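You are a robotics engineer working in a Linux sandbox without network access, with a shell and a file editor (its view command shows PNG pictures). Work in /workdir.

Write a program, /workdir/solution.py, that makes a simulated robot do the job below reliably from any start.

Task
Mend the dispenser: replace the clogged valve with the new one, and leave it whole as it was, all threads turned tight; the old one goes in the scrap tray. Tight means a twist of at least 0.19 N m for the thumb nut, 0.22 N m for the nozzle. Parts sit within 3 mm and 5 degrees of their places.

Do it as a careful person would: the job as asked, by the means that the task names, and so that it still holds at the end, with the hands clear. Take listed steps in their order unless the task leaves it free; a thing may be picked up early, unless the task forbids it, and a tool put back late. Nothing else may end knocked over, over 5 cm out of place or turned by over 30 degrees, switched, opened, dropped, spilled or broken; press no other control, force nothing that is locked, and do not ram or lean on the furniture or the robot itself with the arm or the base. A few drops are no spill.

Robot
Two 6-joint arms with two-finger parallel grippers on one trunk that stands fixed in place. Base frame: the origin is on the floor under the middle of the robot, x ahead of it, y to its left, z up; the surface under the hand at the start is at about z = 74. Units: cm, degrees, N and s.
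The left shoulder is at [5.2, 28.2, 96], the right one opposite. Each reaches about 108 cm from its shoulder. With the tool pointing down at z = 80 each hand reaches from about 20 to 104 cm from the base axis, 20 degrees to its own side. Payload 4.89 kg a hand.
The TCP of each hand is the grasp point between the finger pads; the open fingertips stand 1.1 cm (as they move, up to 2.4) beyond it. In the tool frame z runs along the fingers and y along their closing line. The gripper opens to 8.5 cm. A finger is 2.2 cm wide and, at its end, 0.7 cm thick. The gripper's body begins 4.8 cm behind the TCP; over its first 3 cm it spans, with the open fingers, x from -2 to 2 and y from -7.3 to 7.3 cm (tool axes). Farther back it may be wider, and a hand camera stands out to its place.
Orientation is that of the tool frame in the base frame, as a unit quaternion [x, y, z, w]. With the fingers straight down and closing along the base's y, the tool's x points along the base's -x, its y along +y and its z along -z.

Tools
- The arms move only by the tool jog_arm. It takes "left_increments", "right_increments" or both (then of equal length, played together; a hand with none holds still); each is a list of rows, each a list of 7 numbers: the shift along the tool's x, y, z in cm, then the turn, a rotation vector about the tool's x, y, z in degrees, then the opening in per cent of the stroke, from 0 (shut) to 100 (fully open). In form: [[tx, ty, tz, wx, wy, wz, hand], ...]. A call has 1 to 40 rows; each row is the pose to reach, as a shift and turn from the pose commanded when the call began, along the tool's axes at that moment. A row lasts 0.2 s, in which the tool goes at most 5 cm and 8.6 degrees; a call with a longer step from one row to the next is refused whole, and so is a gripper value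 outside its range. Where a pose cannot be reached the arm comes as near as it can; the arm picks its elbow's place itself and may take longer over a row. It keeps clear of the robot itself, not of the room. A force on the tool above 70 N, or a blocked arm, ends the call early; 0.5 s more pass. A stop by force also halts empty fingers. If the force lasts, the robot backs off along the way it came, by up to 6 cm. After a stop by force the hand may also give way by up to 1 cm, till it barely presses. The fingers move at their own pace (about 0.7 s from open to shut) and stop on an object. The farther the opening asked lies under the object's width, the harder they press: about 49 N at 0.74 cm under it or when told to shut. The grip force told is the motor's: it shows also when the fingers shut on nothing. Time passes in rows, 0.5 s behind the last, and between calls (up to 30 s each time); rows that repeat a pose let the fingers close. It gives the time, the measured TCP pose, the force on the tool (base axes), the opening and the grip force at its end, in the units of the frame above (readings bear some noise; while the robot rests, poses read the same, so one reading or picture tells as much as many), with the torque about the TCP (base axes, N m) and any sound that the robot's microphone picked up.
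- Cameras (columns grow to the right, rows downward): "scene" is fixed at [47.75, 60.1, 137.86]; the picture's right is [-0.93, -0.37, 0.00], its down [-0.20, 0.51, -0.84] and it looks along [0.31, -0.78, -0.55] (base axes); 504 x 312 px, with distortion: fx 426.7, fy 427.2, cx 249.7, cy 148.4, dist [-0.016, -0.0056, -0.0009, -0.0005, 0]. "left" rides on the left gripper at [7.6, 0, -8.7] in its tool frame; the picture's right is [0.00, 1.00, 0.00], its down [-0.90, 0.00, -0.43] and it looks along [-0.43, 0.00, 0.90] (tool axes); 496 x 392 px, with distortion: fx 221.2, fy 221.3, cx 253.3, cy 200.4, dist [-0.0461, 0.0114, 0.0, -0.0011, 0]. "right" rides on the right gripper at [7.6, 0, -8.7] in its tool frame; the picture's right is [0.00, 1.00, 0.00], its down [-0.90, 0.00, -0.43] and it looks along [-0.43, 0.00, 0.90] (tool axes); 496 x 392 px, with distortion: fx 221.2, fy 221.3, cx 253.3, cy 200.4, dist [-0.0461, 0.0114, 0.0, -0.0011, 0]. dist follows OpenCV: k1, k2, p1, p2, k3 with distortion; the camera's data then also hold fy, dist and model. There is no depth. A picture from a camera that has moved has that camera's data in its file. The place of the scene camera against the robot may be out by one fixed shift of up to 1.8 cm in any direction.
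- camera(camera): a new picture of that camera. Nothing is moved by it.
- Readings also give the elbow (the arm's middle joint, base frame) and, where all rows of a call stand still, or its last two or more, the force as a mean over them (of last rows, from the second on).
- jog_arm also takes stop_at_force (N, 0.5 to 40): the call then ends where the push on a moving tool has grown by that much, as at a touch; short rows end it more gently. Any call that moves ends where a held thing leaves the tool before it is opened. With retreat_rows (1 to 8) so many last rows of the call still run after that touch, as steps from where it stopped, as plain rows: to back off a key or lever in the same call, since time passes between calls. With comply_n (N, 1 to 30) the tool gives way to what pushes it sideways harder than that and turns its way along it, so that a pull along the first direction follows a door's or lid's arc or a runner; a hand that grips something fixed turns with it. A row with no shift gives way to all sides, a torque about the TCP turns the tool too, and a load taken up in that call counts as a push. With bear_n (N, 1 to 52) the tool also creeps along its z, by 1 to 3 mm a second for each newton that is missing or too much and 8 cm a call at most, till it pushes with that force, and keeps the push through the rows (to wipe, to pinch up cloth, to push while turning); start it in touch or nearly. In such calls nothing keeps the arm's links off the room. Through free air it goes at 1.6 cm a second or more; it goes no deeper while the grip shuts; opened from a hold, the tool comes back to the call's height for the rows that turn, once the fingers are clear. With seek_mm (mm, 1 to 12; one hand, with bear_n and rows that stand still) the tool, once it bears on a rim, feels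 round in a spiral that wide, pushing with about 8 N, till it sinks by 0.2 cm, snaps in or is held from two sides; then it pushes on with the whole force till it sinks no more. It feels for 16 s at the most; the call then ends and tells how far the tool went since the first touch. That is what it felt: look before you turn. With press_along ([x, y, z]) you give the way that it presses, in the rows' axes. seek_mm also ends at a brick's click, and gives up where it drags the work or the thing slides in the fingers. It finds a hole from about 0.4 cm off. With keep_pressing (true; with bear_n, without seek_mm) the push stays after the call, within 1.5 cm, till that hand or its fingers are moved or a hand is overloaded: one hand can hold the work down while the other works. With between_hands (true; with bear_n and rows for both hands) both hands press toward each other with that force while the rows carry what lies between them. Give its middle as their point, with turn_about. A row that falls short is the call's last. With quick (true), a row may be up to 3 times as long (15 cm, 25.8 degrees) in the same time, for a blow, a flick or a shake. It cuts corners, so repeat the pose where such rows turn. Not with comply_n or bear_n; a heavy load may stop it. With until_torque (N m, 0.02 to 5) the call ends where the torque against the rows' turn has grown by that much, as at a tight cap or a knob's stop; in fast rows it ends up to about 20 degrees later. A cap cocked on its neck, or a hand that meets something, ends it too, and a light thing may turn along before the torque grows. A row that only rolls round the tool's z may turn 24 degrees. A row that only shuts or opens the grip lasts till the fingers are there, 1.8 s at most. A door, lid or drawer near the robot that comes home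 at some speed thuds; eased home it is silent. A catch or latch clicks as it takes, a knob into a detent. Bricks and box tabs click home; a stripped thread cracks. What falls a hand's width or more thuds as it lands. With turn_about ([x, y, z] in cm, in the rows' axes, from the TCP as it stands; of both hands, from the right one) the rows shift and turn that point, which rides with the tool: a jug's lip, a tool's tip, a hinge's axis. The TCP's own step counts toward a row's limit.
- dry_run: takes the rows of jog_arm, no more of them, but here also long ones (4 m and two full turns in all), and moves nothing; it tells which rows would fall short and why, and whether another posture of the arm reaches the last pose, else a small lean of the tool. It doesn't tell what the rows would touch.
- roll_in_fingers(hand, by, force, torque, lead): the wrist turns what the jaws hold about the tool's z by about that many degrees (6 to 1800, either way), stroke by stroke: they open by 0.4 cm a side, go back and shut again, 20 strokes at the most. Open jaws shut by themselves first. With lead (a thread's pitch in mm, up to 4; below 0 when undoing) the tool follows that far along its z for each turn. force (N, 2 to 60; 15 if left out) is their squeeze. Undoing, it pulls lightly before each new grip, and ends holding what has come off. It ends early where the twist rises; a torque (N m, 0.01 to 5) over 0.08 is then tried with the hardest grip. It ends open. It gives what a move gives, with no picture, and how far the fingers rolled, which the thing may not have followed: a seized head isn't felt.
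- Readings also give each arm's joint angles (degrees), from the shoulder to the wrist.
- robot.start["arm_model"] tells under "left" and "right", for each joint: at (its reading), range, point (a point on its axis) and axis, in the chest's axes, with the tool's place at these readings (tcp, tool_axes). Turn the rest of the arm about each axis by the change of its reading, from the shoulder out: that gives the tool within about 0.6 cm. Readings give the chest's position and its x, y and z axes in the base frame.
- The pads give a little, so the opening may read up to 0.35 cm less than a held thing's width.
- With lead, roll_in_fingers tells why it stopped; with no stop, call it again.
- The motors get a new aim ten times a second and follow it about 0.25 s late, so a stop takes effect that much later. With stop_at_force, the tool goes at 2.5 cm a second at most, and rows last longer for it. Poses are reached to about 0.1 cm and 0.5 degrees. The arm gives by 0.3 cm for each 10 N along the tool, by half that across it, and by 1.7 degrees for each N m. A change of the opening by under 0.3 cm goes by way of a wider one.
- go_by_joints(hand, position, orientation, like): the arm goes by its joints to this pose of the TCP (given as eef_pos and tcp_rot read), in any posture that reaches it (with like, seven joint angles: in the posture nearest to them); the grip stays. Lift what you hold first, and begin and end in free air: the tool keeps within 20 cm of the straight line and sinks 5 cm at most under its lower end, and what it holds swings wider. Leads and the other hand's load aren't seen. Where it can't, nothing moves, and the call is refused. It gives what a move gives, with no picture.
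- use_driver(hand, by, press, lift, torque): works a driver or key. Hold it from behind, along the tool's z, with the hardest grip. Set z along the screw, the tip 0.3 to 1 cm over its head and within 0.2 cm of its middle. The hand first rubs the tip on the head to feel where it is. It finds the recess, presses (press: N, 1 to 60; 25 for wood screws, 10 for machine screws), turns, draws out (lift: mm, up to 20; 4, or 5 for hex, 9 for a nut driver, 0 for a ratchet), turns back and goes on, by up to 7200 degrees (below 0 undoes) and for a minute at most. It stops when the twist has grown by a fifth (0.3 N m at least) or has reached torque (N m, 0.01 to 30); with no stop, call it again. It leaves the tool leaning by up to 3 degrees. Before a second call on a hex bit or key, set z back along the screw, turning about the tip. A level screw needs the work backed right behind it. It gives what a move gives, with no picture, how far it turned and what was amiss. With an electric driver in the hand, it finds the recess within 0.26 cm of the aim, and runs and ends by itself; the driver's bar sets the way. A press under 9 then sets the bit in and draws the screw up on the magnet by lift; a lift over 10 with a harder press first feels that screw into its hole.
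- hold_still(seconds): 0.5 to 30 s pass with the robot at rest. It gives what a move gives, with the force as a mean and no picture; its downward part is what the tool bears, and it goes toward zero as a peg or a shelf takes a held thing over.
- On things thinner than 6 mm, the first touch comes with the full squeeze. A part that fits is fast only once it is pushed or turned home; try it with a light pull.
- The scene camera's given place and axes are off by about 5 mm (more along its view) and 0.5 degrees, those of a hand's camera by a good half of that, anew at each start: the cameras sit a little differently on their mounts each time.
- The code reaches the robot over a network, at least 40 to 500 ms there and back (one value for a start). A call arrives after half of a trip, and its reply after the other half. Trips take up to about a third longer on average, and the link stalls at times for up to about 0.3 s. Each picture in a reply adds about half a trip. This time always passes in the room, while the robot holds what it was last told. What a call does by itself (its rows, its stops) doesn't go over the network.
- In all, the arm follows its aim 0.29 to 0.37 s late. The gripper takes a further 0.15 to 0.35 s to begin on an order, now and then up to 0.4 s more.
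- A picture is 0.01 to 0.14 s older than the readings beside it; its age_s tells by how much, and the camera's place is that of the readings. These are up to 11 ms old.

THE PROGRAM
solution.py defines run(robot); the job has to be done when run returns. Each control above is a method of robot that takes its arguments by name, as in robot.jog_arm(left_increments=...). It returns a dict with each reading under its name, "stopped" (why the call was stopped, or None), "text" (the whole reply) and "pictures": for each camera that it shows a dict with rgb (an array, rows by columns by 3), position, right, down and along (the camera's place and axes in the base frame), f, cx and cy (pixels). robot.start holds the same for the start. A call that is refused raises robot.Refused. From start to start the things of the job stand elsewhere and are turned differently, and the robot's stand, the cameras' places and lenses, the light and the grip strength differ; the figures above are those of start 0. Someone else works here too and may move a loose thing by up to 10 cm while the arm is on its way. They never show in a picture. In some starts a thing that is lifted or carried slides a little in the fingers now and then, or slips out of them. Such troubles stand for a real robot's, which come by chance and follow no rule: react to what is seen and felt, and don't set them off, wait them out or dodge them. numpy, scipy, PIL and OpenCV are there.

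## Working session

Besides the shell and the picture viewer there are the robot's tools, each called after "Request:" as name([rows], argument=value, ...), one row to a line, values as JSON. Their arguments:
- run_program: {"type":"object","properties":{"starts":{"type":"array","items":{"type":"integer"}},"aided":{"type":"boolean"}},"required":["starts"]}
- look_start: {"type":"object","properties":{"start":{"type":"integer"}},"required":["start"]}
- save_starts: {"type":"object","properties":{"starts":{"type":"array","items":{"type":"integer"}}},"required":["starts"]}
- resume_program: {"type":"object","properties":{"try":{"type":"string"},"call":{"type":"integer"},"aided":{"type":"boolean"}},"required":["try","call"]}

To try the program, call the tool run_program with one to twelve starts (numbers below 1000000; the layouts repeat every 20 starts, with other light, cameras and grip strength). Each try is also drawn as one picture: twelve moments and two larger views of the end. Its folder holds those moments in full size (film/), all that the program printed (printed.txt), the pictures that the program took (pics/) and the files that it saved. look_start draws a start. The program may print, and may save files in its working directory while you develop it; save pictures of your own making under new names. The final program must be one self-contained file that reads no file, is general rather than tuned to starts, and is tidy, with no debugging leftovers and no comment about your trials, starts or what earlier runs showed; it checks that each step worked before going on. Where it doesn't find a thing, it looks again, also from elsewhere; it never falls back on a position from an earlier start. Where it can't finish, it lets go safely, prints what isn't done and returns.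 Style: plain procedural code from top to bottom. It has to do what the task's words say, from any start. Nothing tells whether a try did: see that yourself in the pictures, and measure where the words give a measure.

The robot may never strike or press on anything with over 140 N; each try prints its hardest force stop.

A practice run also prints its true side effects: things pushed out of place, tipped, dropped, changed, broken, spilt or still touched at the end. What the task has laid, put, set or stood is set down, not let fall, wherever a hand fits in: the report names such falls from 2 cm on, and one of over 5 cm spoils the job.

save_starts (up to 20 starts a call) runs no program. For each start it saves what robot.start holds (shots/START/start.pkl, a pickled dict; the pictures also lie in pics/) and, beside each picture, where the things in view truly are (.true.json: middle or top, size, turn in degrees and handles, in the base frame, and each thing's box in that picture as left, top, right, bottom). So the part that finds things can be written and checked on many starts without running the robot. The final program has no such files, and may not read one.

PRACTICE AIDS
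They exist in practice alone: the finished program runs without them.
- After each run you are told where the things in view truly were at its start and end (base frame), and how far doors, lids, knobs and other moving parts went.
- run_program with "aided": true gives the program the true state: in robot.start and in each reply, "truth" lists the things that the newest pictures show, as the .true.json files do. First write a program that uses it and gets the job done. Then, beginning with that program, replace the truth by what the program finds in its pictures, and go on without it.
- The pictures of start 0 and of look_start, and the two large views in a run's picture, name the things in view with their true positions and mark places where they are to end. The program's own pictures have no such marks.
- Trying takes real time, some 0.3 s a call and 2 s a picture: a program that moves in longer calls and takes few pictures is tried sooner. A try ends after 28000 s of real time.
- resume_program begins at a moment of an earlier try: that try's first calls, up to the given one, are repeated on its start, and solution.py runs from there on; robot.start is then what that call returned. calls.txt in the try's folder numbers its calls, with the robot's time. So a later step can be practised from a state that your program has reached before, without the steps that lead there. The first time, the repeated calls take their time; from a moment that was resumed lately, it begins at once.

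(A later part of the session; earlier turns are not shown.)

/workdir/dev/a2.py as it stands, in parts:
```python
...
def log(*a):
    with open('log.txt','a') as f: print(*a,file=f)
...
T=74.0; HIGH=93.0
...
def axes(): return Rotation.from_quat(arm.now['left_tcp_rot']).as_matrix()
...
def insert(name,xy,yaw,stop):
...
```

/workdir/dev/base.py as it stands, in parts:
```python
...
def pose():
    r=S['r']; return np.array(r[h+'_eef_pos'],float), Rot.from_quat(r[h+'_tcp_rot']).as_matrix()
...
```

```bash
cd /workdir; cat > dev/col.py <<'E'
import pickle,glob,numpy as np,cv2,collections
def proj(p,X):
    q=(np.atleast_2d(X)-p['position'])@np.c_[p['right'],p['down'],p['along']]; x,y=q[:,0]/q[:,2],q[:,1]/q[:,2]; r=x*x+y*y; k=p['dist']; s=1+k[0]*r+k[1]*r*r
    return np.c_[p['f']*(x*s+2*k[2]*x*y+k[3]*(r+2*x*x))+p['cx'],p['fy']*(y*s+k[2]*(r+2*y*y)+2*k[3]*x*y)+p['cy']]
S=collections.defaultdict(list)
for d in sorted(glob.glob('runs/014_start*')):
    p=pickle.load(open(d+'/s005_disp.pkl','rb'))['pic']; tab=np.median(p['rgb'][20:220,120:380].reshape(-1,3),0)
    g=p['rgb'].astype(np.float32); n=np.median(np.abs(g-cv2.GaussianBlur(g,(0,0),1.5))[20:100,150:350],(0,1))
    print(d[-7:],tab,n.round(2))
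    for f in sorted(glob.glob(d+'/s*.pkl')):
        if not any(k in f for k in ('survey','find','laid','disp','onclog','scrapped')): continue
        D=pickle.load(open(f,'rb')); p=D['pic']
        for t in D['truth']:
            R={'thumb nut':(.85,.75),'new valve':(.75,2.1),'clogged valve':(.75,2.1),'water valve':(.75,2.1),'nozzle':(1.1,1),'diffuser':(1.,.7),'scrap tray':(2.8,-1),'clamp plate':(1.5,.4)}.get(t['name'])
            if not R or t['tilt']>3: continue
            if 'valve' in t['name'] and t['centre'][2]>78 and not ('157' in f or 'onclog' in f): continue
            if t['name']=='diffuser' and t['centre'][2]>78: continue
            a=np.linspace(0,6.28,12,endpoint=False); uv=proj(p,np.array(t['centre'])+np.c_[R[0]*np.cos(a),R[0]*np.sin(a),a*0+R[1]]).round().astype(int)
            if uv.min()<0 or uv[:,0].max()>495 or uv[:,1].max()>230: continue
            c=np.log(np.median(p['rgb'][uv[:,1],uv[:,0]],0)+15)-np.log(tab+15)
            S[t['name']].append([c.mean(),c[0]-c[1],c[1]-c[2]])
for k,v in S.items(): print(k,len(v),'\n',np.percentile(v,[0,2,10,50,90,98,100],axis=0).T.round(2))
E
python3 dev/col.py
```

```text
_start0 [165. 165. 166.] [0.53 0.53 0.52]
_start1 [181. 166. 159.] [0.53 0.53 0.53]
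start10 [143. 130. 127.] [0.49 0.5  0.49]
start11 [136. 128. 130.] [0.49 0.49 0.48]
start12 [129. 117. 112.] [0.5  0.51 0.5 ]
start13 [133. 127. 124.] [0.54 0.53 0.53]
_start2 [142. 138. 142.] [0.54 0.54 0.54]
_start4 [173. 168. 171.] [0.52 0.52 0.52]
_start6 [135. 122. 115.] [0.52 0.52 0.52]
_start7 [241. 228. 219.] [0.34 0.44 0.56]
_start8 [143. 139. 139.] [0.52 0.52 0.51]
_start9 [203. 180. 170.] [0.56 0.57 0.55]
clamp plate 121 
 [[-1.45 -1.36 -1.19 -1.01  0.23  0.41  0.54]
 [-0.05 -0.04 -0.02  0.    0.03  0.04  0.06]
 [-0.04 -0.04 -0.02  0.01  0.03  0.04  0.05]]
thumb nut 275 
 [[-1.81 -1.28 -0.88 -0.32  0.2   0.51  0.66]
 [-0.11 -0.09 -0.04  0.2   0.25  0.28  0.31]
 [-0.05 -0.01  0.32  0.82  0.91  0.96  0.97]]
nozzle 195 
 [[-1.49 -1.41 -1.3  -1.12 -0.94 -0.67 -0.6 ]
 [-0.04 -0.03 -0.02  0.    0.03  0.04  0.11]
 [-0.05 -0.04 -0.03 -0.01  0.02  0.03  0.05]]
scrap tray 81 
 [[-1.04 -0.96 -0.83 -0.55 -0.4  -0.3  -0.22]
 [ 0.54  0.63  0.68  0.83  0.92  0.98  1.02]
 [ 0.05  0.05  0.06  0.08  0.11  0.15  0.16]]
new valve 71 
 [[-0.79 -0.59 -0.38 -0.21 -0.06  0.1   0.11]
 [ 0.1   0.14  0.23  0.4   0.54  0.56  0.57]
 [ 0.24  0.26  0.33  0.5   0.8   0.93  0.94]]
diffuser 95 
 [[-0.35 -0.32 -0.24  0.06  0.21  0.31  0.33]
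 [-0.05 -0.03 -0.01  0.01  0.03  0.04  0.05]
 [-0.02 -0.01 -0.    0.04  0.06  0.06  0.07]]
water valve 7 
 [[-0.39 -0.39 -0.38 -0.28 -0.2  -0.18 -0.18]
 [-0.26 -0.26 -0.25 -0.24 -0.18 -0.17 -0.17]
 [-0.34 -0.34 -0.32 -0.26 -0.24 -0.23 -0.23]]
clogged valve 41 
 [[-1.07 -0.91 -0.8  -0.49 -0.31 -0.23 -0.22]
 [ 0.19  0.22  0.23  0.28  0.4   0.54  0.59]
 [ 0.1   0.2   0.3   0.36  0.43  0.45  0.47]]/workdir/dev/col.py:18: RuntimeWarning: invalid value encountered in cast
  a=np.linspace(0,6.28,12,endpoint=False); uv=proj(p,np.array(t['centre'])+np.c_[R[0]*np.cos(a),R[0]*np.sin(a),a*0+R[1]]).round().astype(int)
```

```bash
cd /workdir; cat > dev/vis.py <<'E'
from types import SimpleNamespace
import cv2
import numpy as np
from scipy.optimize import least_squares
from scipy.spatial.transform import Rotation

job = SimpleNamespace(table=74.0, mount=np.zeros(6), cast=None)
OPEN_ROWS = 232

def round_outline(profile, bores=(), stripes=()):
    """Edges of a turned part: rows of point, tangent, two face normals, fewest and most faces seen, length."""
    profile = np.array([(0, profile[0][1]), *profile, (0, profile[-1][1])], float)
    profile[:, 1] -= profile[-1, 1] / 2
    steps = np.diff(profile, axis=0)
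    normals = steps[:, ::-1] * [1, -1] / np.linalg.norm(steps, axis=1)[:, None]
    rows = []
    def spin(pair, angle):
        return [pair[0] * np.cos(angle), pair[0] * np.sin(angle), pair[1]]
    def circle(point, n1, n2, fewest):
        count = max(12, int(point[0] * 16))
        for a in np.arange(count) * 2 * np.pi / count:
            rows.append([*spin(point, a), -np.sin(a), np.cos(a), 0, *spin(n1, a), *spin(n2, a), fewest, 2, 2 * np.pi * point[0] / count])
    for k in range(1, len(profile) - 1):
        convex = steps[k - 1, 0] * steps[k, 1] > steps[k - 1, 1] * steps[k, 0]
        circle(profile[k], normals[k - 1], normals[k], 1 if convex else 2)
    for r, end in bores:
        circle((r, profile[end, 1]), normals[end], normals[end], 2)
    for r, h in stripes:
        circle((r, h + profile[0, 1]), (1, 0), (1, 0), 2)
    for k in np.flatnonzero(steps[:, 1] > 0):
        length = np.linalg.norm(steps[k])
        count = int(np.ceil(length / 0.7))
        for a in np.arange(20) * np.pi / 10:
            for s in (np.arange(count) + 0.5) / count:
                rows.append([*spin(profile[k] + s * steps[k], a), *spin(steps[k] / length, a), *spin(normals[k], a - np.pi / 20), *spin(normals[k], a + np.pi / 20), 1, 1, length / count])
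    return np.array(rows, np.float32)

def plate_outline(size, holes):
    half, rows = np.array(size) / 2, []
    for along, across in ((0, 1), (1, 0)):
        count = int(size[along] / 0.7)
        for side in (-1, 1):
            for up in (-1, 1):
                for s in (np.arange(count) + 0.5) / count * 2 - 1:
                    e = np.eye(3)
                    rows.append([*(half * (s * e[along] + side * e[across] + up * e[2])), *e[along], *(side * e[across]), *(up * e[2]), 1, 2, 0.3])
    for x, r in holes:
        for a in np.arange(16) * np.pi / 8:
            rows.append([x + r * np.cos(a), r * np.sin(a), half[2], -np.sin(a), np.cos(a), 0, 0, 0, 1, 0, 0, 1, 2, 2, 2 * r * np.pi / 8])
    return np.array(rows, np.float32)

PROFILE = {
 'nut': ([(.7, 0), (.7, .55), (1.28, .55), (1.28, 1.5)], [(.3, -1), (.3, 0)], []),
 'diffuser': ([(1.4, 0), (1.4, .8), (.95, 1.9)], [(.68, -1), (.68, 0)], []),
 'nozzle': ([(1.97, 0), (1.97, 2.0), (1.25, 5.8)], [(1., -1), (1.6, 0)], []),
 'valve': ([(1.1, 0), (1.1, 4.2)], [(.45, -1)], []),
}
OUTLINE = {k: round_outline(*v) for k, v in PROFILE.items()}
OUTLINE['plate'] = plate_outline((16, 4.4, .8), [(-6.4, .35), (0, .68), (6.4, .35)])

def prepare(picture):
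    light = np.log(picture['rgb'].astype(np.float32) + 15)
    if job.cast is None:
        job.cast = np.median(light[20:OPEN_ROWS, 120:380].reshape(-1, 3), axis=0)
    red, green, blue = np.moveaxis(light - job.cast, 2, 0)
    colour = np.dstack([(red + green + blue) / 3, red - green, green - blue])
    smooth = cv2.GaussianBlur(colour, (0, 0), 0.6)
    gx, gy = cv2.Scharr(smooth, -1, 1, 0) / 32, cv2.Scharr(smooth, -1, 0, 1) / 32
    strength = np.sqrt((gx * gx + gy * gy).sum(2)) + 1e-6
    scale = strength * (cv2.GaussianBlur(strength, (0, 0), 2.5) + 0.015)
    edges = np.dstack([(gx * gx - gy * gy).sum(2) / scale, (2 * gx * gy).sum(2) / scale])
    edges[OPEN_ROWS:] = 0
    return SimpleNamespace(picture=picture, colour=colour, strength=strength, edges=edges)

def camera_pose(view, mount=None):
    p = view.picture
    mount = job.mount if mount is None else mount
    frame = np.column_stack([p['right'], p['down'], p['along']])
    return p['position'] + frame @ mount[:3], frame @ Rotation.from_rotvec(mount[3:]).as_matrix()

def to_pixels(view, q):
    p = view.picture
    k1, k2, p1, p2, k3 = map(float, p.get('dist', np.zeros(5)))
    depth = np.maximum(q[..., 2], 0.1)
    x, y = np.clip(q[..., 0] / depth, -2, 2), np.clip(q[..., 1] / depth, -2, 2)
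    rr = x * x + y * y
    bend = 1 + rr * (k1 + rr * (k2 + rr * k3))
    u = p['f'] * (x * bend + 2 * p1 * x * y + p2 * (rr + 2 * x * x)) + p['cx']
    v = p.get('fy', p['f']) * (y * bend + p1 * (rr + 2 * y * y) + 2 * p2 * x * y) + p['cy']
    return u, v

def project(view, points, mount=None):
    origin, frame = camera_pose(view, mount)
    return to_pixels(view, (points - origin) @ frame)

def sample(image, u, v):
    return cv2.remap(image, np.atleast_2d(u).astype(np.float32), np.atleast_2d(v).astype(np.float32), cv2.INTER_LINEAR)

def attitude(poses):
    return Rotation.from_euler('ZY', poses[..., 3:5], degrees=True).as_matrix()

def seen_edges(view, name, poses):
    rows = OUTLINE[name]
    origin, frame = camera_pose(view)
    turn = attitude(poses)
    eye = np.einsum('pij,pi->pj', turn, origin - poses[:, :3]).astype(np.float32)
    faces = sum((eye @ rows[:, k:k + 3].T > (rows[:, :3] * rows[:, k:k + 3]).sum(1)).astype(np.int8) for k in (6, 9))
    seen = (faces >= rows[:, 12]) & (faces <= rows[:, 13])
    if name == 'nut':
        under = rows[:, 2] < -.21
        s = (-.2 - rows[under, 2]) / (eye[:, 2:] - rows[under, 2] + 1e-6)
        cross = rows[under, :2] + s[..., None] * (eye[:, None, :2] - rows[under, :2])
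        seen[:, under] &= (s < 0) | (np.linalg.norm(cross, axis=2) > 1.3)
    to_camera = (turn.transpose(0, 2, 1) @ frame).astype(np.float32)
    q = (rows[:, :3] - eye[:, None]) @ to_camera
    t = rows[:, 3:6] @ to_camera
    u, v = to_pixels(view, q)
    du, dv = t[..., 0] - t[..., 2] * q[..., 0] / q[..., 2], t[..., 1] - t[..., 2] * q[..., 1] / q[..., 2]
    return u, v, du, dv, seen * rows[:, 14]

def edge_match(views, name, poses):
    total = length = 0
    for view in views:
        u, v, du, dv, weight = seen_edges(view, name, poses)
        size = np.sqrt(du * du + dv * dv) + 1e-6
        found = sample(view.edges, u, v)
        total = total + (weight * (found[..., 0] * (dv * dv - du * du) - found[..., 1] * 2 * du * dv) / size).sum(1)
        length = length + (weight * size).sum(1)
    return total, length

def climb(score, seeds, spread, rounds=7, tries=160):
    rng = np.random.default_rng(0)
    best = np.atleast_2d(np.array(seeds, float))
    for k in range(rounds):
        poses = best[rng.integers(len(best), size=tries * (3 if k == 0 else 1))]
        poses = np.vstack([best, poses + rng.normal(size=poses.shape) * spread * 0.55 ** k])
        values = score(poses)
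        best = poses[np.argsort(-values)[:max(1, 8 - k)]]
    return best[0], float(values.max())
E
cat > dev/t1.py <<'E'
import sys,pickle,glob,time; sys.path.insert(0,'dev')
from vis import *
import vis
np.set_printoptions(suppress=True,precision=3,linewidth=200)
def load(f):
    D=pickle.load(open(f,'rb')); v=prepare(D['pic']); v.truth=D['truth']; v.tcp=D['tcp']; v.axes=D['axes']; v.f=f; return v
def mean(views,name):
    def f(p):
        t,l=edge_match(views,name,p); return t/l
    return f
def calib(d,verbose=True):
    job.cast=None; job.mount=np.zeros(6)
    views=[load(f) for f in sorted(glob.glob(d+'/s0[01]*disp.pkl'))]
    D=np.array([t for t in views[0].truth if t['name']=='nozzle'][0]['centre'])
    for it in range(2):
        obs=[]
        for v in views:
            for s in (1,-1):
                p,val=climb(mean([v],'nut'),[D[0],D[1]+6.4*s,83.15,0,0],np.array([.4,.4,0,0,0]))
                top=p[:3]+[0,0,.75]; obs.append((v,s,np.array(project(v,top)),val))
        def res(x):
            return np.concatenate([np.array(project(v,np.array([x[6]-s*6.4*np.sin(x[8]),x[7]+s*6.4*np.cos(x[8]),83.9]),x[:6]))-uv for v,s,uv,val in obs]+[x[:3]/.3*.2,x[3:6]/.006*.2])
        r=least_squares(res,np.r_[job.mount,D[:2],0],loss='soft_l1',f_scale=.3); job.mount=r.x[:6]
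    if verbose: print(d[-7:],r.x[:3],np.degrees(r.x[3:6]),'D err',r.x[6:8]-D[:2],'yaw %.2f'%np.degrees(r.x[8]),'res %.2f max %.2f'%(r.fun[:-6].std(),np.abs(r.fun[:-6]).max()),'val',np.array([o[3] for o in obs]).round(1))
    return r.x
if __name__=='__main__':
    M={}
    for d in sorted(glob.glob('runs/014_start*')):
        t=time.time(); M[d]=(calib(d),job.cast)
    print(time.time()-t); pickle.dump(M,open('dev/mounts.pkl','wb'))
E
python3 dev/t1.py
```

```text
_start0 [ 0.    -0.131 -0.284] [ 0.03   0.367 -0.143] D err [ 0.035 -0.054] yaw 0.04 res 2.81 max 9.03 val [1.4 1.3 1.4 1.2 1.6 0.  1.3 1.4 1.  0.3]
_start1 [0.143 0.095 0.297] [-0.044 -0.025  0.31 ] D err [0.095 0.029] yaw -0.69 res 0.50 max 2.10 val [1.4 1.4 1.4 1.4 1.6 0.  1.4 1.4 0.9 0.6]
start10 [-0.214 -0.045 -0.394] [-0.373  0.355  0.145] D err [-0.019 -0.131] yaw -0.10 res 0.28 max 0.95 val [1.4 1.4 1.4 1.3 1.4 0.  1.3 1.4 1.2 0.8]
start11 [ 0.23   0.121 -0.011] [-0.106 -0.071  0.331] D err [-0.144  0.114] yaw -0.09 res 0.61 max 2.03 val [1.2 1.2 1.2 1.2 1.3 0.  1.2 1.2 1.  0.5]
start12 [0.302 0.055 0.213] [-0.168 -0.168  0.149] D err [-0.008  0.16 ] yaw -0.40 res 0.29 max 1.02 val [1.5 1.4 1.5 1.2 1.6 0.  1.4 1.4 1.1 1. ]
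start13 [0.208 0.193 0.281] [ 0.031 -0.031  0.208] D err [0.007 0.114] yaw -0.61 res 0.27 max 0.78 val [1.5 1.4 1.5 1.4 1.7 0.  1.4 1.4 1.1 0.5]
_start2 [ 0.054 -0.25   0.022] [-0.57  -0.194 -0.266] D err [-0.048 -0.1  ] yaw 0.27 res 0.25 max 0.90 val [1.5 1.4 1.5 1.4 1.6 0.  1.4 1.2 1.2 0.5]
_start4 [-0.063  0.209 -0.025] [-0.255 -0.387  0.087] D err [-0.16  -0.005] yaw -0.51 res 0.63 max 2.05 val [1.4 1.3 1.4 1.3 1.6 0.  1.4 1.3 1.  0.4]
_start6 [-0.205 -0.131  0.36 ] [-0.601  0.173  0.165] D err [-0.127 -0.007] yaw 0.07 res 0.34 max 1.27 val [1.5 1.4 1.5 1.5 1.6 0.  1.5 1.5 1.2 0.5]
_start7 [ 0.121  0.036 -0.136] [-0.154  0.038  0.187] D err [-0.101 -0.042] yaw 0.30 res 2.71 max 10.09 val [1.2 0.7 1.2 1.2 1.2 0.  1.2 1.2 0.9 0.2]
_start8 [-0.178 -0.132 -0.406] [-0.136  0.094  0.102] D err [-0.126 -0.037] yaw -0.07 res 0.29 max 1.22 val [1.5 1.4 1.5 1.4 1.6 0.  1.3 1.4 1.2 0.8]
_start9 [0.016 0.114 0.012] [-0.06   0.215 -0.07 ] D err [-0.077 -0.054] yaw 0.25 res 2.64 max 9.76 val [1.5 1.3 1.4 1.3 1.7 0.  1.4 1.4 1.2 0.4]
0.8329377174377441
```

```bash
cd /workdir; sed -i 's/top=p\[:3\]+\[0,0,.75\]; obs.append((v,s,np.array(project(v,top)),val))/top=p[:3]+[0,0,.75]; uv=np.array(project(v,top))\n                if val>.9 and uv[1]<215: obs.append((v,s,uv,val))/' dev/t1.py; python3 dev/t1.py
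cat > dev/ov.py <<'E'
import sys,pickle,glob; sys.path.insert(0,'dev')
from t1 import *
def overlay(v,name,pose,half=30,sc=5,draw=True):
    u,w,du,dv,wt=seen_edges(v,name,np.array([pose],float)); c=np.array(project(v,np.array(pose[:3],float))).round().astype(int)
    im=cv2.copyMakeBorder(v.picture['rgb'][...,::-1],200,200,200,200,0)[np.clip(c[1],0,392)+200-half:np.clip(c[1],0,392)+200+half,np.clip(c[0],0,496)+200-half:np.clip(c[0],0,496)+200+half]
    im=cv2.resize(im,None,fx=sc,fy=sc,interpolation=cv2.INTER_CUBIC)
    if draw:
      for a,b,k in zip(u[0],w[0],wt[0]):
        if k>0: cv2.circle(im,(int(((a-c[0]+half+.5)*sc-.5)*16),int(((b-c[1]+half+.5)*sc-.5)*16)),16,(255,0,255),-1,cv2.LINE_AA,4)
    return np.ascontiguousarray(im[::-1,::-1])
def sheet(ims,cols,out='/tmp/m.png'):
    ims=list(ims)
    while len(ims)%cols: ims.append(ims[0]*0)
    cv2.imwrite(out,np.vstack([np.hstack(ims[i:i+cols]) for i in range(0,len(ims),cols)]))
NAMES={'thumb nut':'nut','diffuser':'diffuser','nozzle':'nozzle','new valve':'valve','clamp plate':'plate'}
if __name__=='__main__':
    M=pickle.load(open('dev/mounts.pkl','rb')); ims=[]
    for d in ('runs/014_start12','runs/014_start1'):
        job.mount,job.cast=M[d][0][:6],M[d][1]
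        for kind in ('near','held'):
          for tn,n in NAMES.items():
            v=load(sorted(glob.glob(d+'/*'+kind+tn.replace(' ','')+'.pkl'))[0]); t=min((t for t in v.truth if t['name']==tn),key=lambda t:np.linalg.norm(t['centre']-v.tcp))
            h=36 if n in('nut','valve','diffuser') else 60 if n=='nozzle' else 90
            ims.append(overlay(v,n,[*t['centre'],t['yaw'],0],h,360//(2*h)))
    sheet(ims,5)
E
python3 dev/ov.py
```

```text
_start0 [ 0.099 -0.135 -0.294] [0.029 0.125 0.018] D err [ 0.048 -0.053] yaw -0.05 res 0.15 max 0.34 val [1.4 1.3 1.4 1.2 1.7 1.3 1.4]
_start1 [0.076 0.105 0.34 ] [-0.048  0.133  0.059] D err [0.098 0.017] yaw -0.44 res 0.10 max 0.22 val [1.4 1.4 1.4 1.3 1.6 1.4 1.4]
start10 [-0.124 -0.017 -0.395] [-0.295  0.162  0.221] D err [-0.023 -0.138] yaw -0.28 res 0.13 max 0.34 val [1.4 1.4 1.4 1.3 1.4 1.3 1.4]
start11 [ 0.203  0.1   -0.016] [-0.21   0.032 -0.013] D err [-0.138  0.098] yaw 0.17 res 0.19 max 0.49 val [1.2 1.2 1.2 1.2 1.3 1.2 1.2]
start12 [0.272 0.01  0.194] [-0.301 -0.06  -0.047] D err [0.    0.164] yaw -0.21 res 0.11 max 0.23 val [1.5 1.4 1.5 1.2 1.6 1.4 1.4 1. ]
start13 [0.196 0.137 0.225] [-0.143  0.048 -0.002] D err [0.016 0.118] yaw -0.40 res 0.10 max 0.20 val [1.5 1.4 1.5 1.4 1.7 1.4 1.4]
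_start2 [ 0.069 -0.18   0.043] [-0.361 -0.253 -0.01 ] D err [-0.071 -0.103] yaw -0.08 res 0.11 max 0.19 val [1.5 1.4 1.5 1.4 1.6 1.4 1.2]
_start4 [-0.104  0.259 -0.02 ] [-0.166 -0.275 -0.105] D err [-0.168 -0.014] yaw -0.39 res 0.13 max 0.29 val [1.4 1.4 1.4 1.3 1.6 1.4 1.3]
_start6 [-0.154 -0.143  0.346] [-0.622  0.068  0.174] D err [-0.126  0.001] yaw 0.07 res 0.11 max 0.16 val [1.5 1.4 1.5 1.4 1.6 1.5 1.5]
_start7 [ 0.074  0.042 -0.273] [-0.164  0.147  0.12 ] D err [-0.12  -0.018] yaw 0.25 res 0.16 max 0.39 val [1.2 1.2 1.2 1.3 1.2 1.3]
_start8 [-0.161 -0.122 -0.391] [-0.1    0.057  0.115] D err [-0.131 -0.037] yaw -0.13 res 0.07 max 0.15 val [1.5 1.4 1.5 1.4 1.6 1.3 1.4]
_start9 [-0.026  0.2   -0.018] [0.185 0.314 0.027] D err [-0.112 -0.045] yaw -0.13 res 0.13 max 0.29 val [1.5 1.3 1.4 1.3 1.7 1.4 1.4]
0.7187366485595703
```

View /tmp/m.png

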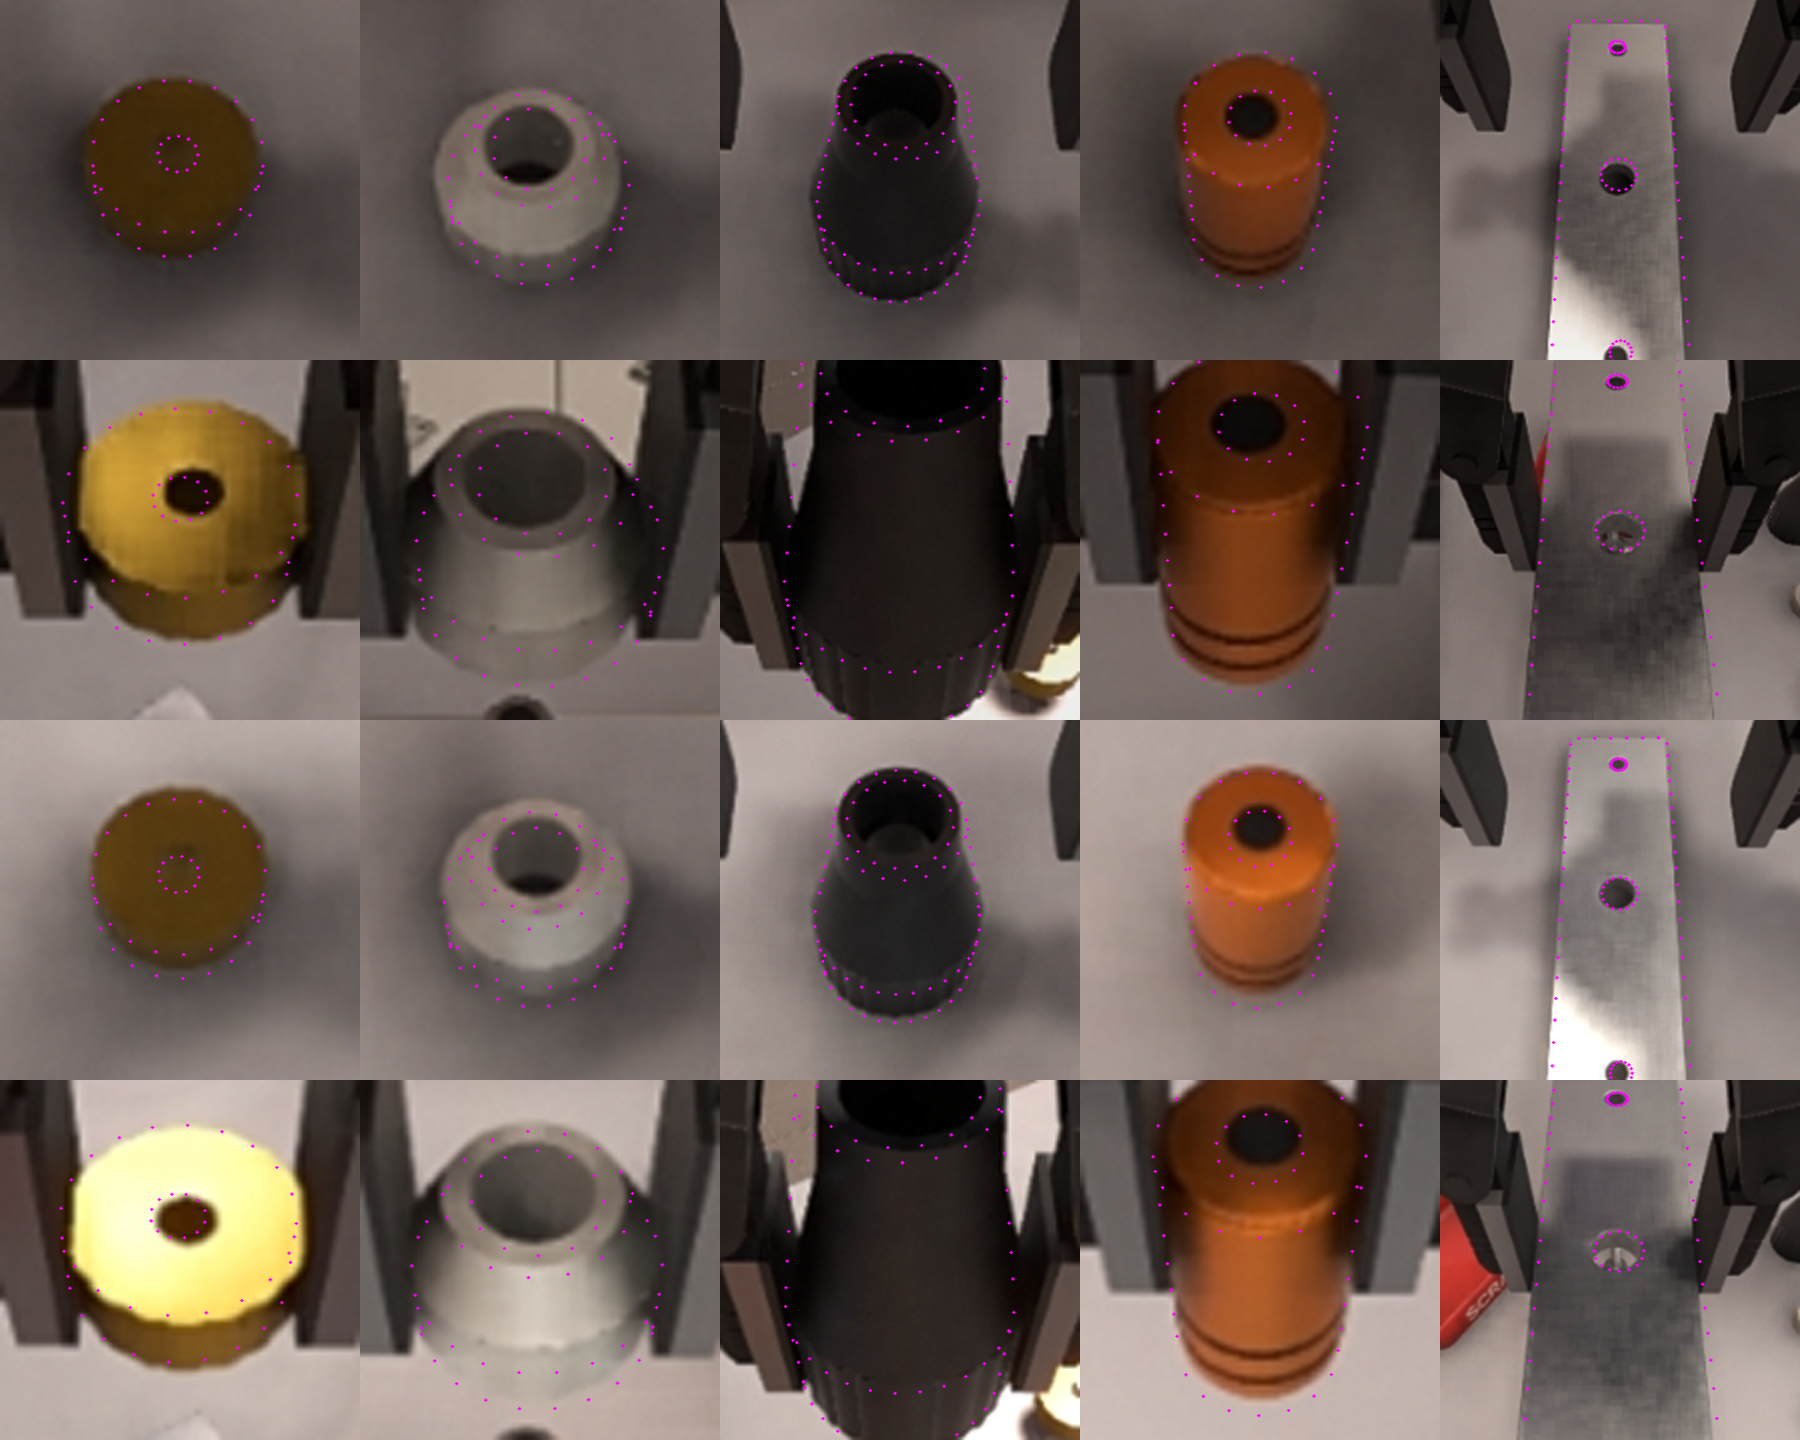

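```bash
cd /workdir; cat > dev/t2.py <<'E'
import sys; sys.path.insert(0,'dev')
from ov import *
M=pickle.load(open('dev/mounts.pkl','rb'))
for d in ('runs/014_start12','runs/014_start4'):
    job.mount,job.cast=M[d][0][:6],M[d][1]
    print(d)
    for f in sorted(glob.glob(d+'/s*.pkl')):
        if not any(k in f for k in('disp','onthumb','onnoz','survey','laidthumb','findthumb','fittedthumb')): continue
        v=load(f); p=v.picture; C=np.c_[p['right'],p['down'],p['along']]
        s=''
        for t in v.truth:
            if t['name']=='thumb nut':
                q,val=climb(mean([v],'nut'),[*t['centre'][:2],83.15 if t['centre'][2]>80 else 74.75,0,0],np.array([.3,.3,0,0,0]))
                if val>1: s+=' %s z%.0f'%((q[:2]-t['centre'][:2]).round(2),q[2])
        print(f[-22:-4].ljust(20),v.tcp,(v.axes.T@(p['position']-v.tcp)).round(2),Rotation.from_matrix(v.axes.T@C).as_euler('ZXY',degrees=True).round(1),s)
E
python3 dev/t2.py; grep -E 'chest' runs/014_start12/*.txt | head -3; python3 - <<'E'
import pickle
for s in (12,4,0,1):
    d=pickle.load(open(f'/workdir/shots/{s}/start.pkl','rb')); print({k:v for k,v in d.items() if 'chest' in k or 'base' in k})
E
```

```text
runs/014_start12
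tart12/s003_survey   [ 60.07   7.9  112.  ] [ 7.6   0.16 -8.72] [ 90.1 -25.4   0. ]  [-0.08  0.15] z83 [-0.1   0.17] z83
_start12/s005_disp   [ 57.98   0.06 103.94] [ 7.59  0.15 -8.71] [ 90.1 -25.4   0. ]  [0.02 0.15] z83 [-0.03  0.17] z83
_start12/s007_disp   [57.97  2.99 94.01] [ 7.54  0.16 -8.71] [ 90.1 -25.4  -0. ]  [0.03 0.17] z83 [-0.03  0.19] z83
_start12/s009_disp   [57.97  2.99 94.03] [ 7.78  0.08 -8.71] [ 90.  -25.5  -0.1]  [0.03 0.15] z83
_start12/s011_disp   [57.97  2.98 94.1 ] [ 7.68 -0.14 -8.71] [ 90.  -25.5  -0.1]  [0.01 0.17] z83 [-0.02  0.17] z83
_start12/s013_disp   [58.02  2.99 94.03] [ 7.48 -0.04 -8.72] [ 90.2 -25.4   0.1]  [0.03 0.17] z83 [-0.02  0.14] z83
rt12/s016_onnozzle   [57.96 -0.04 92.97] [ 7.59  0.13 -8.71] [ 90.  -25.4  -0. ]  [0.03 0.17] z83 [-0.04  0.17] z83
12/s060_onthumbnut   [58.11  6.48 93.  ] [ 7.59  0.17 -8.72] [ 90.1 -25.4   0.1]  [0.01 0.18] z83 [-0.06  0.21] z83
/s097_laidthumbnut   [43.99 -0.04 93.04] [ 7.56  0.16 -8.71] [ 90.  -25.4  -0. ]  [-0.05  0.13] z75
12/s099_onthumbnut   [58.04 -6.32 93.08] [ 7.57  0.12 -8.72] [ 90.  -25.4  -0. ]  [0.   0.18] z75 [0.02 0.18] z83
/s136_laidthumbnut   [44.01  7.07 93.01] [ 7.59  0.13 -8.7 ] [ 90.1 -25.5   0.1]  [-0.1   0.12] z75 [-0.06  0.1 ] z75
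tart12/s157_survey   [ 54.98  -0.   110.03] [ 7.59  0.17 -8.71] [ 90.1 -25.5   0. ]  [-0.05  0.19] z75 [-0.01  0.17] z75
/s246_findthumbnut   [43.98  6.96 93.01] [ 7.58  0.17 -8.72] [ 90.1 -25.4  -0. ]  [-0.08  0.14] z75 [-0.04  0.11] z75
280_fittedthumbnut   [58.01  6.39 93.01] [ 7.71  0.11 -8.7 ] [ 90.  -25.5  -0. ]  [-0.05  0.2 ] z75 [0.02 0.18] z83
/s282_findthumbnut   [43.95 -0.07 93.06] [ 7.57  0.14 -8.69] [ 90.1 -25.4   0. ]  [-0.06  0.12] z75
324_fittedthumbnut   [58.02 -6.45 92.98] [ 7.67  0.13 -8.72] [ 90.  -25.3  -0. ]  [0.03 0.19] z83 [0.06 0.18] z83
tart12/s382_survey   [ 54.95   0.04 109.96] [ 7.6   0.14 -8.68] [ 90.1 -25.6   0. ]  [-0.05  0.14] z83 [-0.    0.09] z83
runs/014_start4
start4/s003_survey   [ 60.03   8.09 112.01] [ 7.73  0.   -8.71] [ 90.  -25.5  -0. ]  [-0.11 -0.14] z83 [-0.21 -0.11] z83
4_start4/s005_disp   [ 73.02   9.96 104.04] [ 7.74  0.01 -8.68] [ 90.  -25.5  -0. ]  [-0.14 -0.02] z83 [-0.2  -0.01] z83
4_start4/s007_disp   [73.04 12.9  93.99] [ 7.78 -0.02 -8.71] [ 90.  -25.5  -0. ]  [-0.14 -0.02] z83 [-0.23 -0.02] z83
4_start4/s009_disp   [72.87 12.93 94.09] [ 7.63 -0.11 -8.7 ] [ 89.9 -25.4  -0.1]  [-0.11 -0.04] z83
4_start4/s011_disp   [72.86 12.93 93.93] [ 7.55 -0.02 -8.7 ] [ 90.  -25.5   0. ]  [-0.13  0.02] z83 [-0.2  -0.01] z83
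4_start4/s013_disp   [73.05 12.92 93.92] [ 7.63  0.12 -8.7 ] [ 90.1 -25.5   0. ] 
art4/s016_onnozzle   [73.17  9.97 93.13] [ 7.76  0.02 -8.71] [ 90.  -25.5  -0. ]  [-0.06  0.04] z83 [-0.15 -0.01] z83
t4/s060_onthumbnut   [72.94 16.46 92.72] [ 7.76  0.02 -8.72] [ 90.1 -25.4  -0. ]  [-0.14  0.01] z83 [-0.23 -0.01] z83
/s097_laidthumbnut   [59.13 10.03 92.99] [ 7.76 -0.03 -8.72] [ 90.1 -25.5   0. ]  [-0.12 -0.06] z75
t4/s099_onthumbnut   [73.18  3.53 93.15] [ 7.8   0.   -8.67] [ 90.1 -25.4   0. ]  [-0.08  0.08] z75 [-0.17  0.01] z83
/s136_laidthumbnut   [59.   17.   93.09] [ 7.74  0.01 -8.7 ] [ 90.  -25.5  -0. ]  [-0.17 -0.07] z75 [-0.19 -0.03] z75
start4/s157_survey   [ 70.    10.01 109.88] [ 7.73 -0.02 -8.69] [ 90.1 -25.5   0. ]  [-0.07  0.02] z75 [-0.09  0.05] z75
/s235_findthumbnut   [59.   17.03 93.09] [ 7.78 -0.   -8.7 ] [ 90.1 -25.5   0. ]  [-0.14 -0.05] z75 [-0.21 -0.01] z75
271_fittedthumbnut   [73.1  16.39 92.96] [ 7.74 -0.09 -8.7 ] [ 90.  -25.5  -0.1]  [-0.19  0.02] z75 [-0.14 -0.03] z83
/s273_findthumbnut   [58.91 10.04 93.01] [ 7.76 -0.03 -8.74] [ 90.1 -25.4  -0. ]  [-0.12 -0.09] z75
317_fittedthumbnut   [72.87  3.68 93.01] [ 7.75 -0.07 -8.69] [ 90.  -25.5   0. ]  [-0.15 -0.01] z83 [-0.03  0.02] z83
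start4/s377_survey   [ 70.04  10.05 110.01] [ 7.73 -0.01 -8.72] [ 90.  -25.4  -0. ]  [-0.19 -0.06] z83 [-0.09 -0.06] z83
{'chest position': [0.01, 0.01, 95.99], 'chest axes': [[1.0, 0.0004, 0.0], [-0.0004, 1.0, 0.0], [0.0, 0.0, 1.0]]}
{'chest position': [0.01, -0.0, 95.99], 'chest axes': [[1.0, 0.0, 0.0], [0.0, 1.0, 0.0], [0.0, 0.0, 1.0]]}
{'chest position': [-0.01, -0.01, 96.0], 'chest axes': [[1.0, 0.0004, 0.0], [-0.0004, 1.0, 0.0], [0.0, 0.0, 1.0]]}
{'chest position': [-0.01, -0.0, 95.99], 'chest axes': [[1.0, 0.0, 0.0], [0.0, 1.0, 0.0], [0.0, 0.0, 1.0]]}
```

```bash
cd /workdir; sed -i "s/mount=np.zeros(6), cast=None/mount=np.zeros(6), shift=np.zeros(3), cast=None/; s/return p\['position'\] + frame/return p['position'] - job.shift + frame/" dev/vis.py
python3 - <<'E'
s=open('/workdir/dev/t1.py').read()
s=s.replace("    D=np.array([t for","""    A=np.vstack([np.hstack([v.axes,np.eye(3)[:,:2]]) for v in views]); b=np.concatenate([v.picture['position']-v.tcp for v in views])
    job.shift=np.r_[np.linalg.lstsq(A,b,rcond=None)[0][3:],0]
    D=np.array([t for""").replace("(calib(d),job.cast)","(calib(d),job.cast,job.shift)")
open('/workdir/dev/t1.py','w').write(s)
s=open('/workdir/dev/ov.py').read()
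s=s.replace("if __name__","def use(d):\n    M=pickle.load(open('dev/mounts.pkl','rb'))[d]; job.mount,job.cast,job.shift=M[0][:6],M[1],M[2]\nif __name__").replace("job.mount,job.cast=M[d][0][:6],M[d][1]","use(d)")
open('/workdir/dev/ov.py','w').write(s)
E
python3 dev/t1.py | cut -c1-110
cat > dev/t3.py <<'E'
import sys; sys.path.insert(0,'dev')
from ov import *
from scipy.optimize import minimize
F={'nut':(lambda x:([(.7,0),(.7,x[0]),(x[1],x[0]),(x[1],1.5)],[(x[2],-1)],[]),[.55,1.28,.3]),
'diffuser':(lambda x:([(x[0],0),(x[0],x[1]),(x[2],1.9)],[(x[3],-1)],[]),[1.4,.75,.93,.65]),
'nozzle':(lambda x:([(x[0],0),(x[0],x[1]),(x[2],5.8)],[(x[3],-1)],[]),[1.97,2,1.25,1]),
'valve':(lambda x:([(x[0],0),(x[0],4.2)],[(x[1],-1)],[]),[1.1,.4])}
for tn,n in list(NAMES.items())[:4]:
    data=[]
    for d in ('runs/014_start12','runs/014_start1','runs/014_start4','runs/014_start2','runs/014_start6'):
        use(d)
        for f in glob.glob(d+'/*near'+tn.replace(' ','')+'.pkl')+glob.glob(d+'/*find'+tn.replace(' ','')+'.pkl')+(glob.glob(d+'/s007*') if n in('nut','nozzle') else []):
            v=load(f); t=min((t for t in v.truth if t['name']==tn),key=lambda t:np.linalg.norm(t['centre']-v.tcp))
            z=(82.4 if t['centre'][2]>80 else 74)+PROFILE[n][0][-1][1]/2
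            p,val=climb(mean([v],n),[*t['centre'][:2],z,0,0],np.array([.15,.15,0,0,0])); data.append((v,p,(job.mount,job.cast,job.shift),p[:2]-t['centre'][:2],val))
    print(n,'err mean',np.mean([d[3] for d in data],0),'sd',np.std([d[3] for d in data],0),'val',np.percentile([d[4] for d in data],[0,50,100]))
    def cost(x):
        OUTLINE[n]=round_outline(*F[n][0](x)); s=0
        for v,p,c,_,_ in data:
            job.mount,job.cast,job.shift=c; s+=mean([v],n)(p+np.array([[a,0,0,0,0] for a in np.arange(-.09,.1,.03)])).max()
        return -s/len(data)
    x0=np.array(F[n][1]); r=minimize(cost,x0,method='Nelder-Mead',options=dict(initial_simplex=np.vstack([x0,x0+np.eye(len(x0))*.06]),xatol=.005,fatol=.001)); print(r.x,cost(x0),r.fun)
use('runs/014_start12'); v=load(glob.glob('runs/014_start12/*nearnewvalve.pkl')[0]); t=[t for t in v.truth if t['name']=='new valve'][0]
h=np.arange(0,2,.1); u,w=project(v,np.c_[h*0+t['centre'][0]-1.1,h*0+t['centre'][1],74+h]); print(np.c_[h,sample(v.colour,u,w)[0][:,0]].T)
E
python3 dev/t3.py
```

```text
_start0 [ 0.1   -0.143 -0.3  ] [0.005 0.128 0.029] D err [-0.023  0.019] yaw -0.06 res 0.14 max 0.35 val [1.4 
_start1 [0.078 0.096 0.332] [-0.071  0.123  0.06 ] D err [-0.032 -0.022] yaw -0.43 res 0.10 max 0.21 val [1.4 
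start10 [-0.127 -0.013 -0.392] [-0.288  0.158  0.219] D err [-0.044 -0.01 ] yaw -0.29 res 0.13 max 0.32 val [1
start11 [ 0.208  0.107 -0.02 ] [-0.19   0.016 -0.025] D err [-0.025  0.005] yaw 0.18 res 0.18 max 0.43 val [1.
start12 [0.266 0.006 0.192] [-0.315 -0.048 -0.047] D err [-0.057  0.018] yaw -0.21 res 0.12 max 0.25 val [1.5 
start13 [0.193 0.146 0.227] [-0.116  0.05  -0.003] D err [-0.028  0.002] yaw -0.39 res 0.11 max 0.23 val [1.5 
_start2 [ 0.08  -0.183  0.036] [-0.372 -0.28  -0.018] D err [-0.025 -0.012] yaw -0.08 res 0.11 max 0.19 val [1
_start4 [-0.114  0.263 -0.018] [-0.157 -0.246 -0.097] D err [-0.057 -0.015] yaw -0.39 res 0.14 max 0.32 val [1
_start6 [-0.156 -0.146  0.345] [-0.63   0.071  0.178] D err [-0.03  -0.007] yaw 0.08 res 0.11 max 0.16 val [1.
_start7 [ 0.08   0.036 -0.29 ] [-0.179  0.139  0.104] D err [ 0.008 -0.001] yaw 0.28 res 0.15 max 0.33 val [1.
_start8 [-0.165 -0.116 -0.391] [-0.088  0.068  0.117] D err [-0.031 -0.033] yaw -0.13 res 0.07 max 0.14 val [1
_start9 [-0.044  0.187 -0.025] [0.159 0.341 0.038] D err [-0.01   0.014] yaw -0.15 res 0.18 max 0.39 val [1.5 
0.7941358089447021
nut err mean [-0.022 -0.013] sd [0.046 0.03 ] val [0.    1.428 1.507]
[0.513 1.265 0.359] -1.251784 -1.3008729219436646
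diffuser err mean [ 0.025 -0.027] sd [0.038 0.022] val [1.042 1.138 1.179]
[1.387 0.825 0.962 0.637] -1.1247141 -1.1502056121826172
nozzle err mean [ 0.009 -0.04 ] sd [0.029 0.026] val [0.626 1.126 1.17 ]
[2.033 2.078 0.996 0.999] -0.9733913 -1.2106291055679321
valve err mean [-0.067 -0.013] sd [0.058 0.03 ] val [1.148 1.255 1.35 ]
[1.034 0.369] -1.2915326 -1.370635986328125
[[ 0.     0.1    0.2    0.3    0.4    0.5    0.6    0.7    0.8    0.9    1.     1.1    1.2    1.3    1.4    1.5    1.6    1.7    1.8    1.9  ]
 [-0.631 -0.681 -0.739 -0.804 -0.935 -1.172 -1.41  -1.199 -0.95  -0.822 -0.835 -0.856 -0.98  -1.102 -1.033 -0.913 -0.827 -0.784 -0.752 -0.75 ]]
```

```bash
cd /workdir; cat > dev/t4.py <<'E'
import sys; sys.path.insert(0,'dev')
from ov import *
ims=[]
d='runs/014_start12'; use(d)
for f,z in (('s157_survey',74.3),('s160_oncloggedvalve',74.3),('s160_oncloggedvalve',79.6),('s007_disp',74.3)):
    v=load(d+'/'+f+'.pkl'); X,Y=np.meshgrid(np.arange(6,-6,-.025),np.arange(11,-11,-.025),indexing='ij')
    im=sample(v.picture['rgb'][...,::-1].copy(),*project(v,np.dstack([X+58,Y,X*0+z])))
    for k in range(0,880,40): im[240:246,k]=(0,0,255)
    for k in range(0,480,40): im[k,440:446]=(0,0,255)
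    ims.append(im)
sheet(ims,2)
import collections
S=collections.defaultdict(list)
for d in sorted(glob.glob('runs/014_start*')):
    use(d)
    for f in sorted(glob.glob(d+'/s*.pkl')):
        if not any(k in f for k in ('survey','findnew','nearnew','disp','onclog','scrapped')): continue
        v=load(f)
        for t in v.truth:
            if t['name'] not in('new valve','clogged valve') or t['tilt']>3 or (t['centre'][2]>78 and not 'onclog' in f): continue
            a=np.linspace(0,6.28,12,endpoint=False); P=np.vstack([np.array(t['centre'])+np.c_[.75*np.cos(a),.75*np.sin(a),a*0+h] for h in ((2.1,.5,-1) if t['centre'][2]<78 else (2.1,))])
            u,w=project(v,P)
            if u.min()<0 or u.max()>495 or w.min()<0 or w.max()>228: continue
            c=sample(v.colour,u,w)[0]; S[t['name']].append([np.median(c[:,0]+(2*c[:,1]+c[:,2])/3),np.median(np.hypot(c[:,1],c[:,2])),np.median(c[:,0]+(2*c[:,1]+c[:,2])/3+np.hypot(c[:,1],c[:,2])),np.median(np.degrees(np.arctan2(c[:,2],c[:,1])))])
for k,v in S.items(): print(k,len(v),'red,chroma,sum,hue\n',np.percentile(v,[0,2,10,50,90,98,100],axis=0).T.round(2))
E
python3 dev/t4.py
```

```text
new valve 77 red,chroma,sum,hue
 [[-0.36 -0.22 -0.12  0.12  0.3   0.47  0.51]
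 [ 0.54  0.57  0.6   0.78  0.93  0.98  1.  ]
 [ 0.43  0.53  0.61  0.94  1.12  1.34  1.35]
 [40.46 45.01 46.73 51.6  53.7  55.65 55.87]]
clogged valve 30 red,chroma,sum,hue
 [[-0.75 -0.65 -0.48 -0.31 -0.2  -0.12 -0.09]
 [ 0.46  0.46  0.48  0.52  0.55  0.59  0.6 ]
 [-0.28 -0.1   0.05  0.23  0.34  0.38  0.39]
 [36.63 36.75 43.89 54.01 56.31 56.63 56.79]]
```

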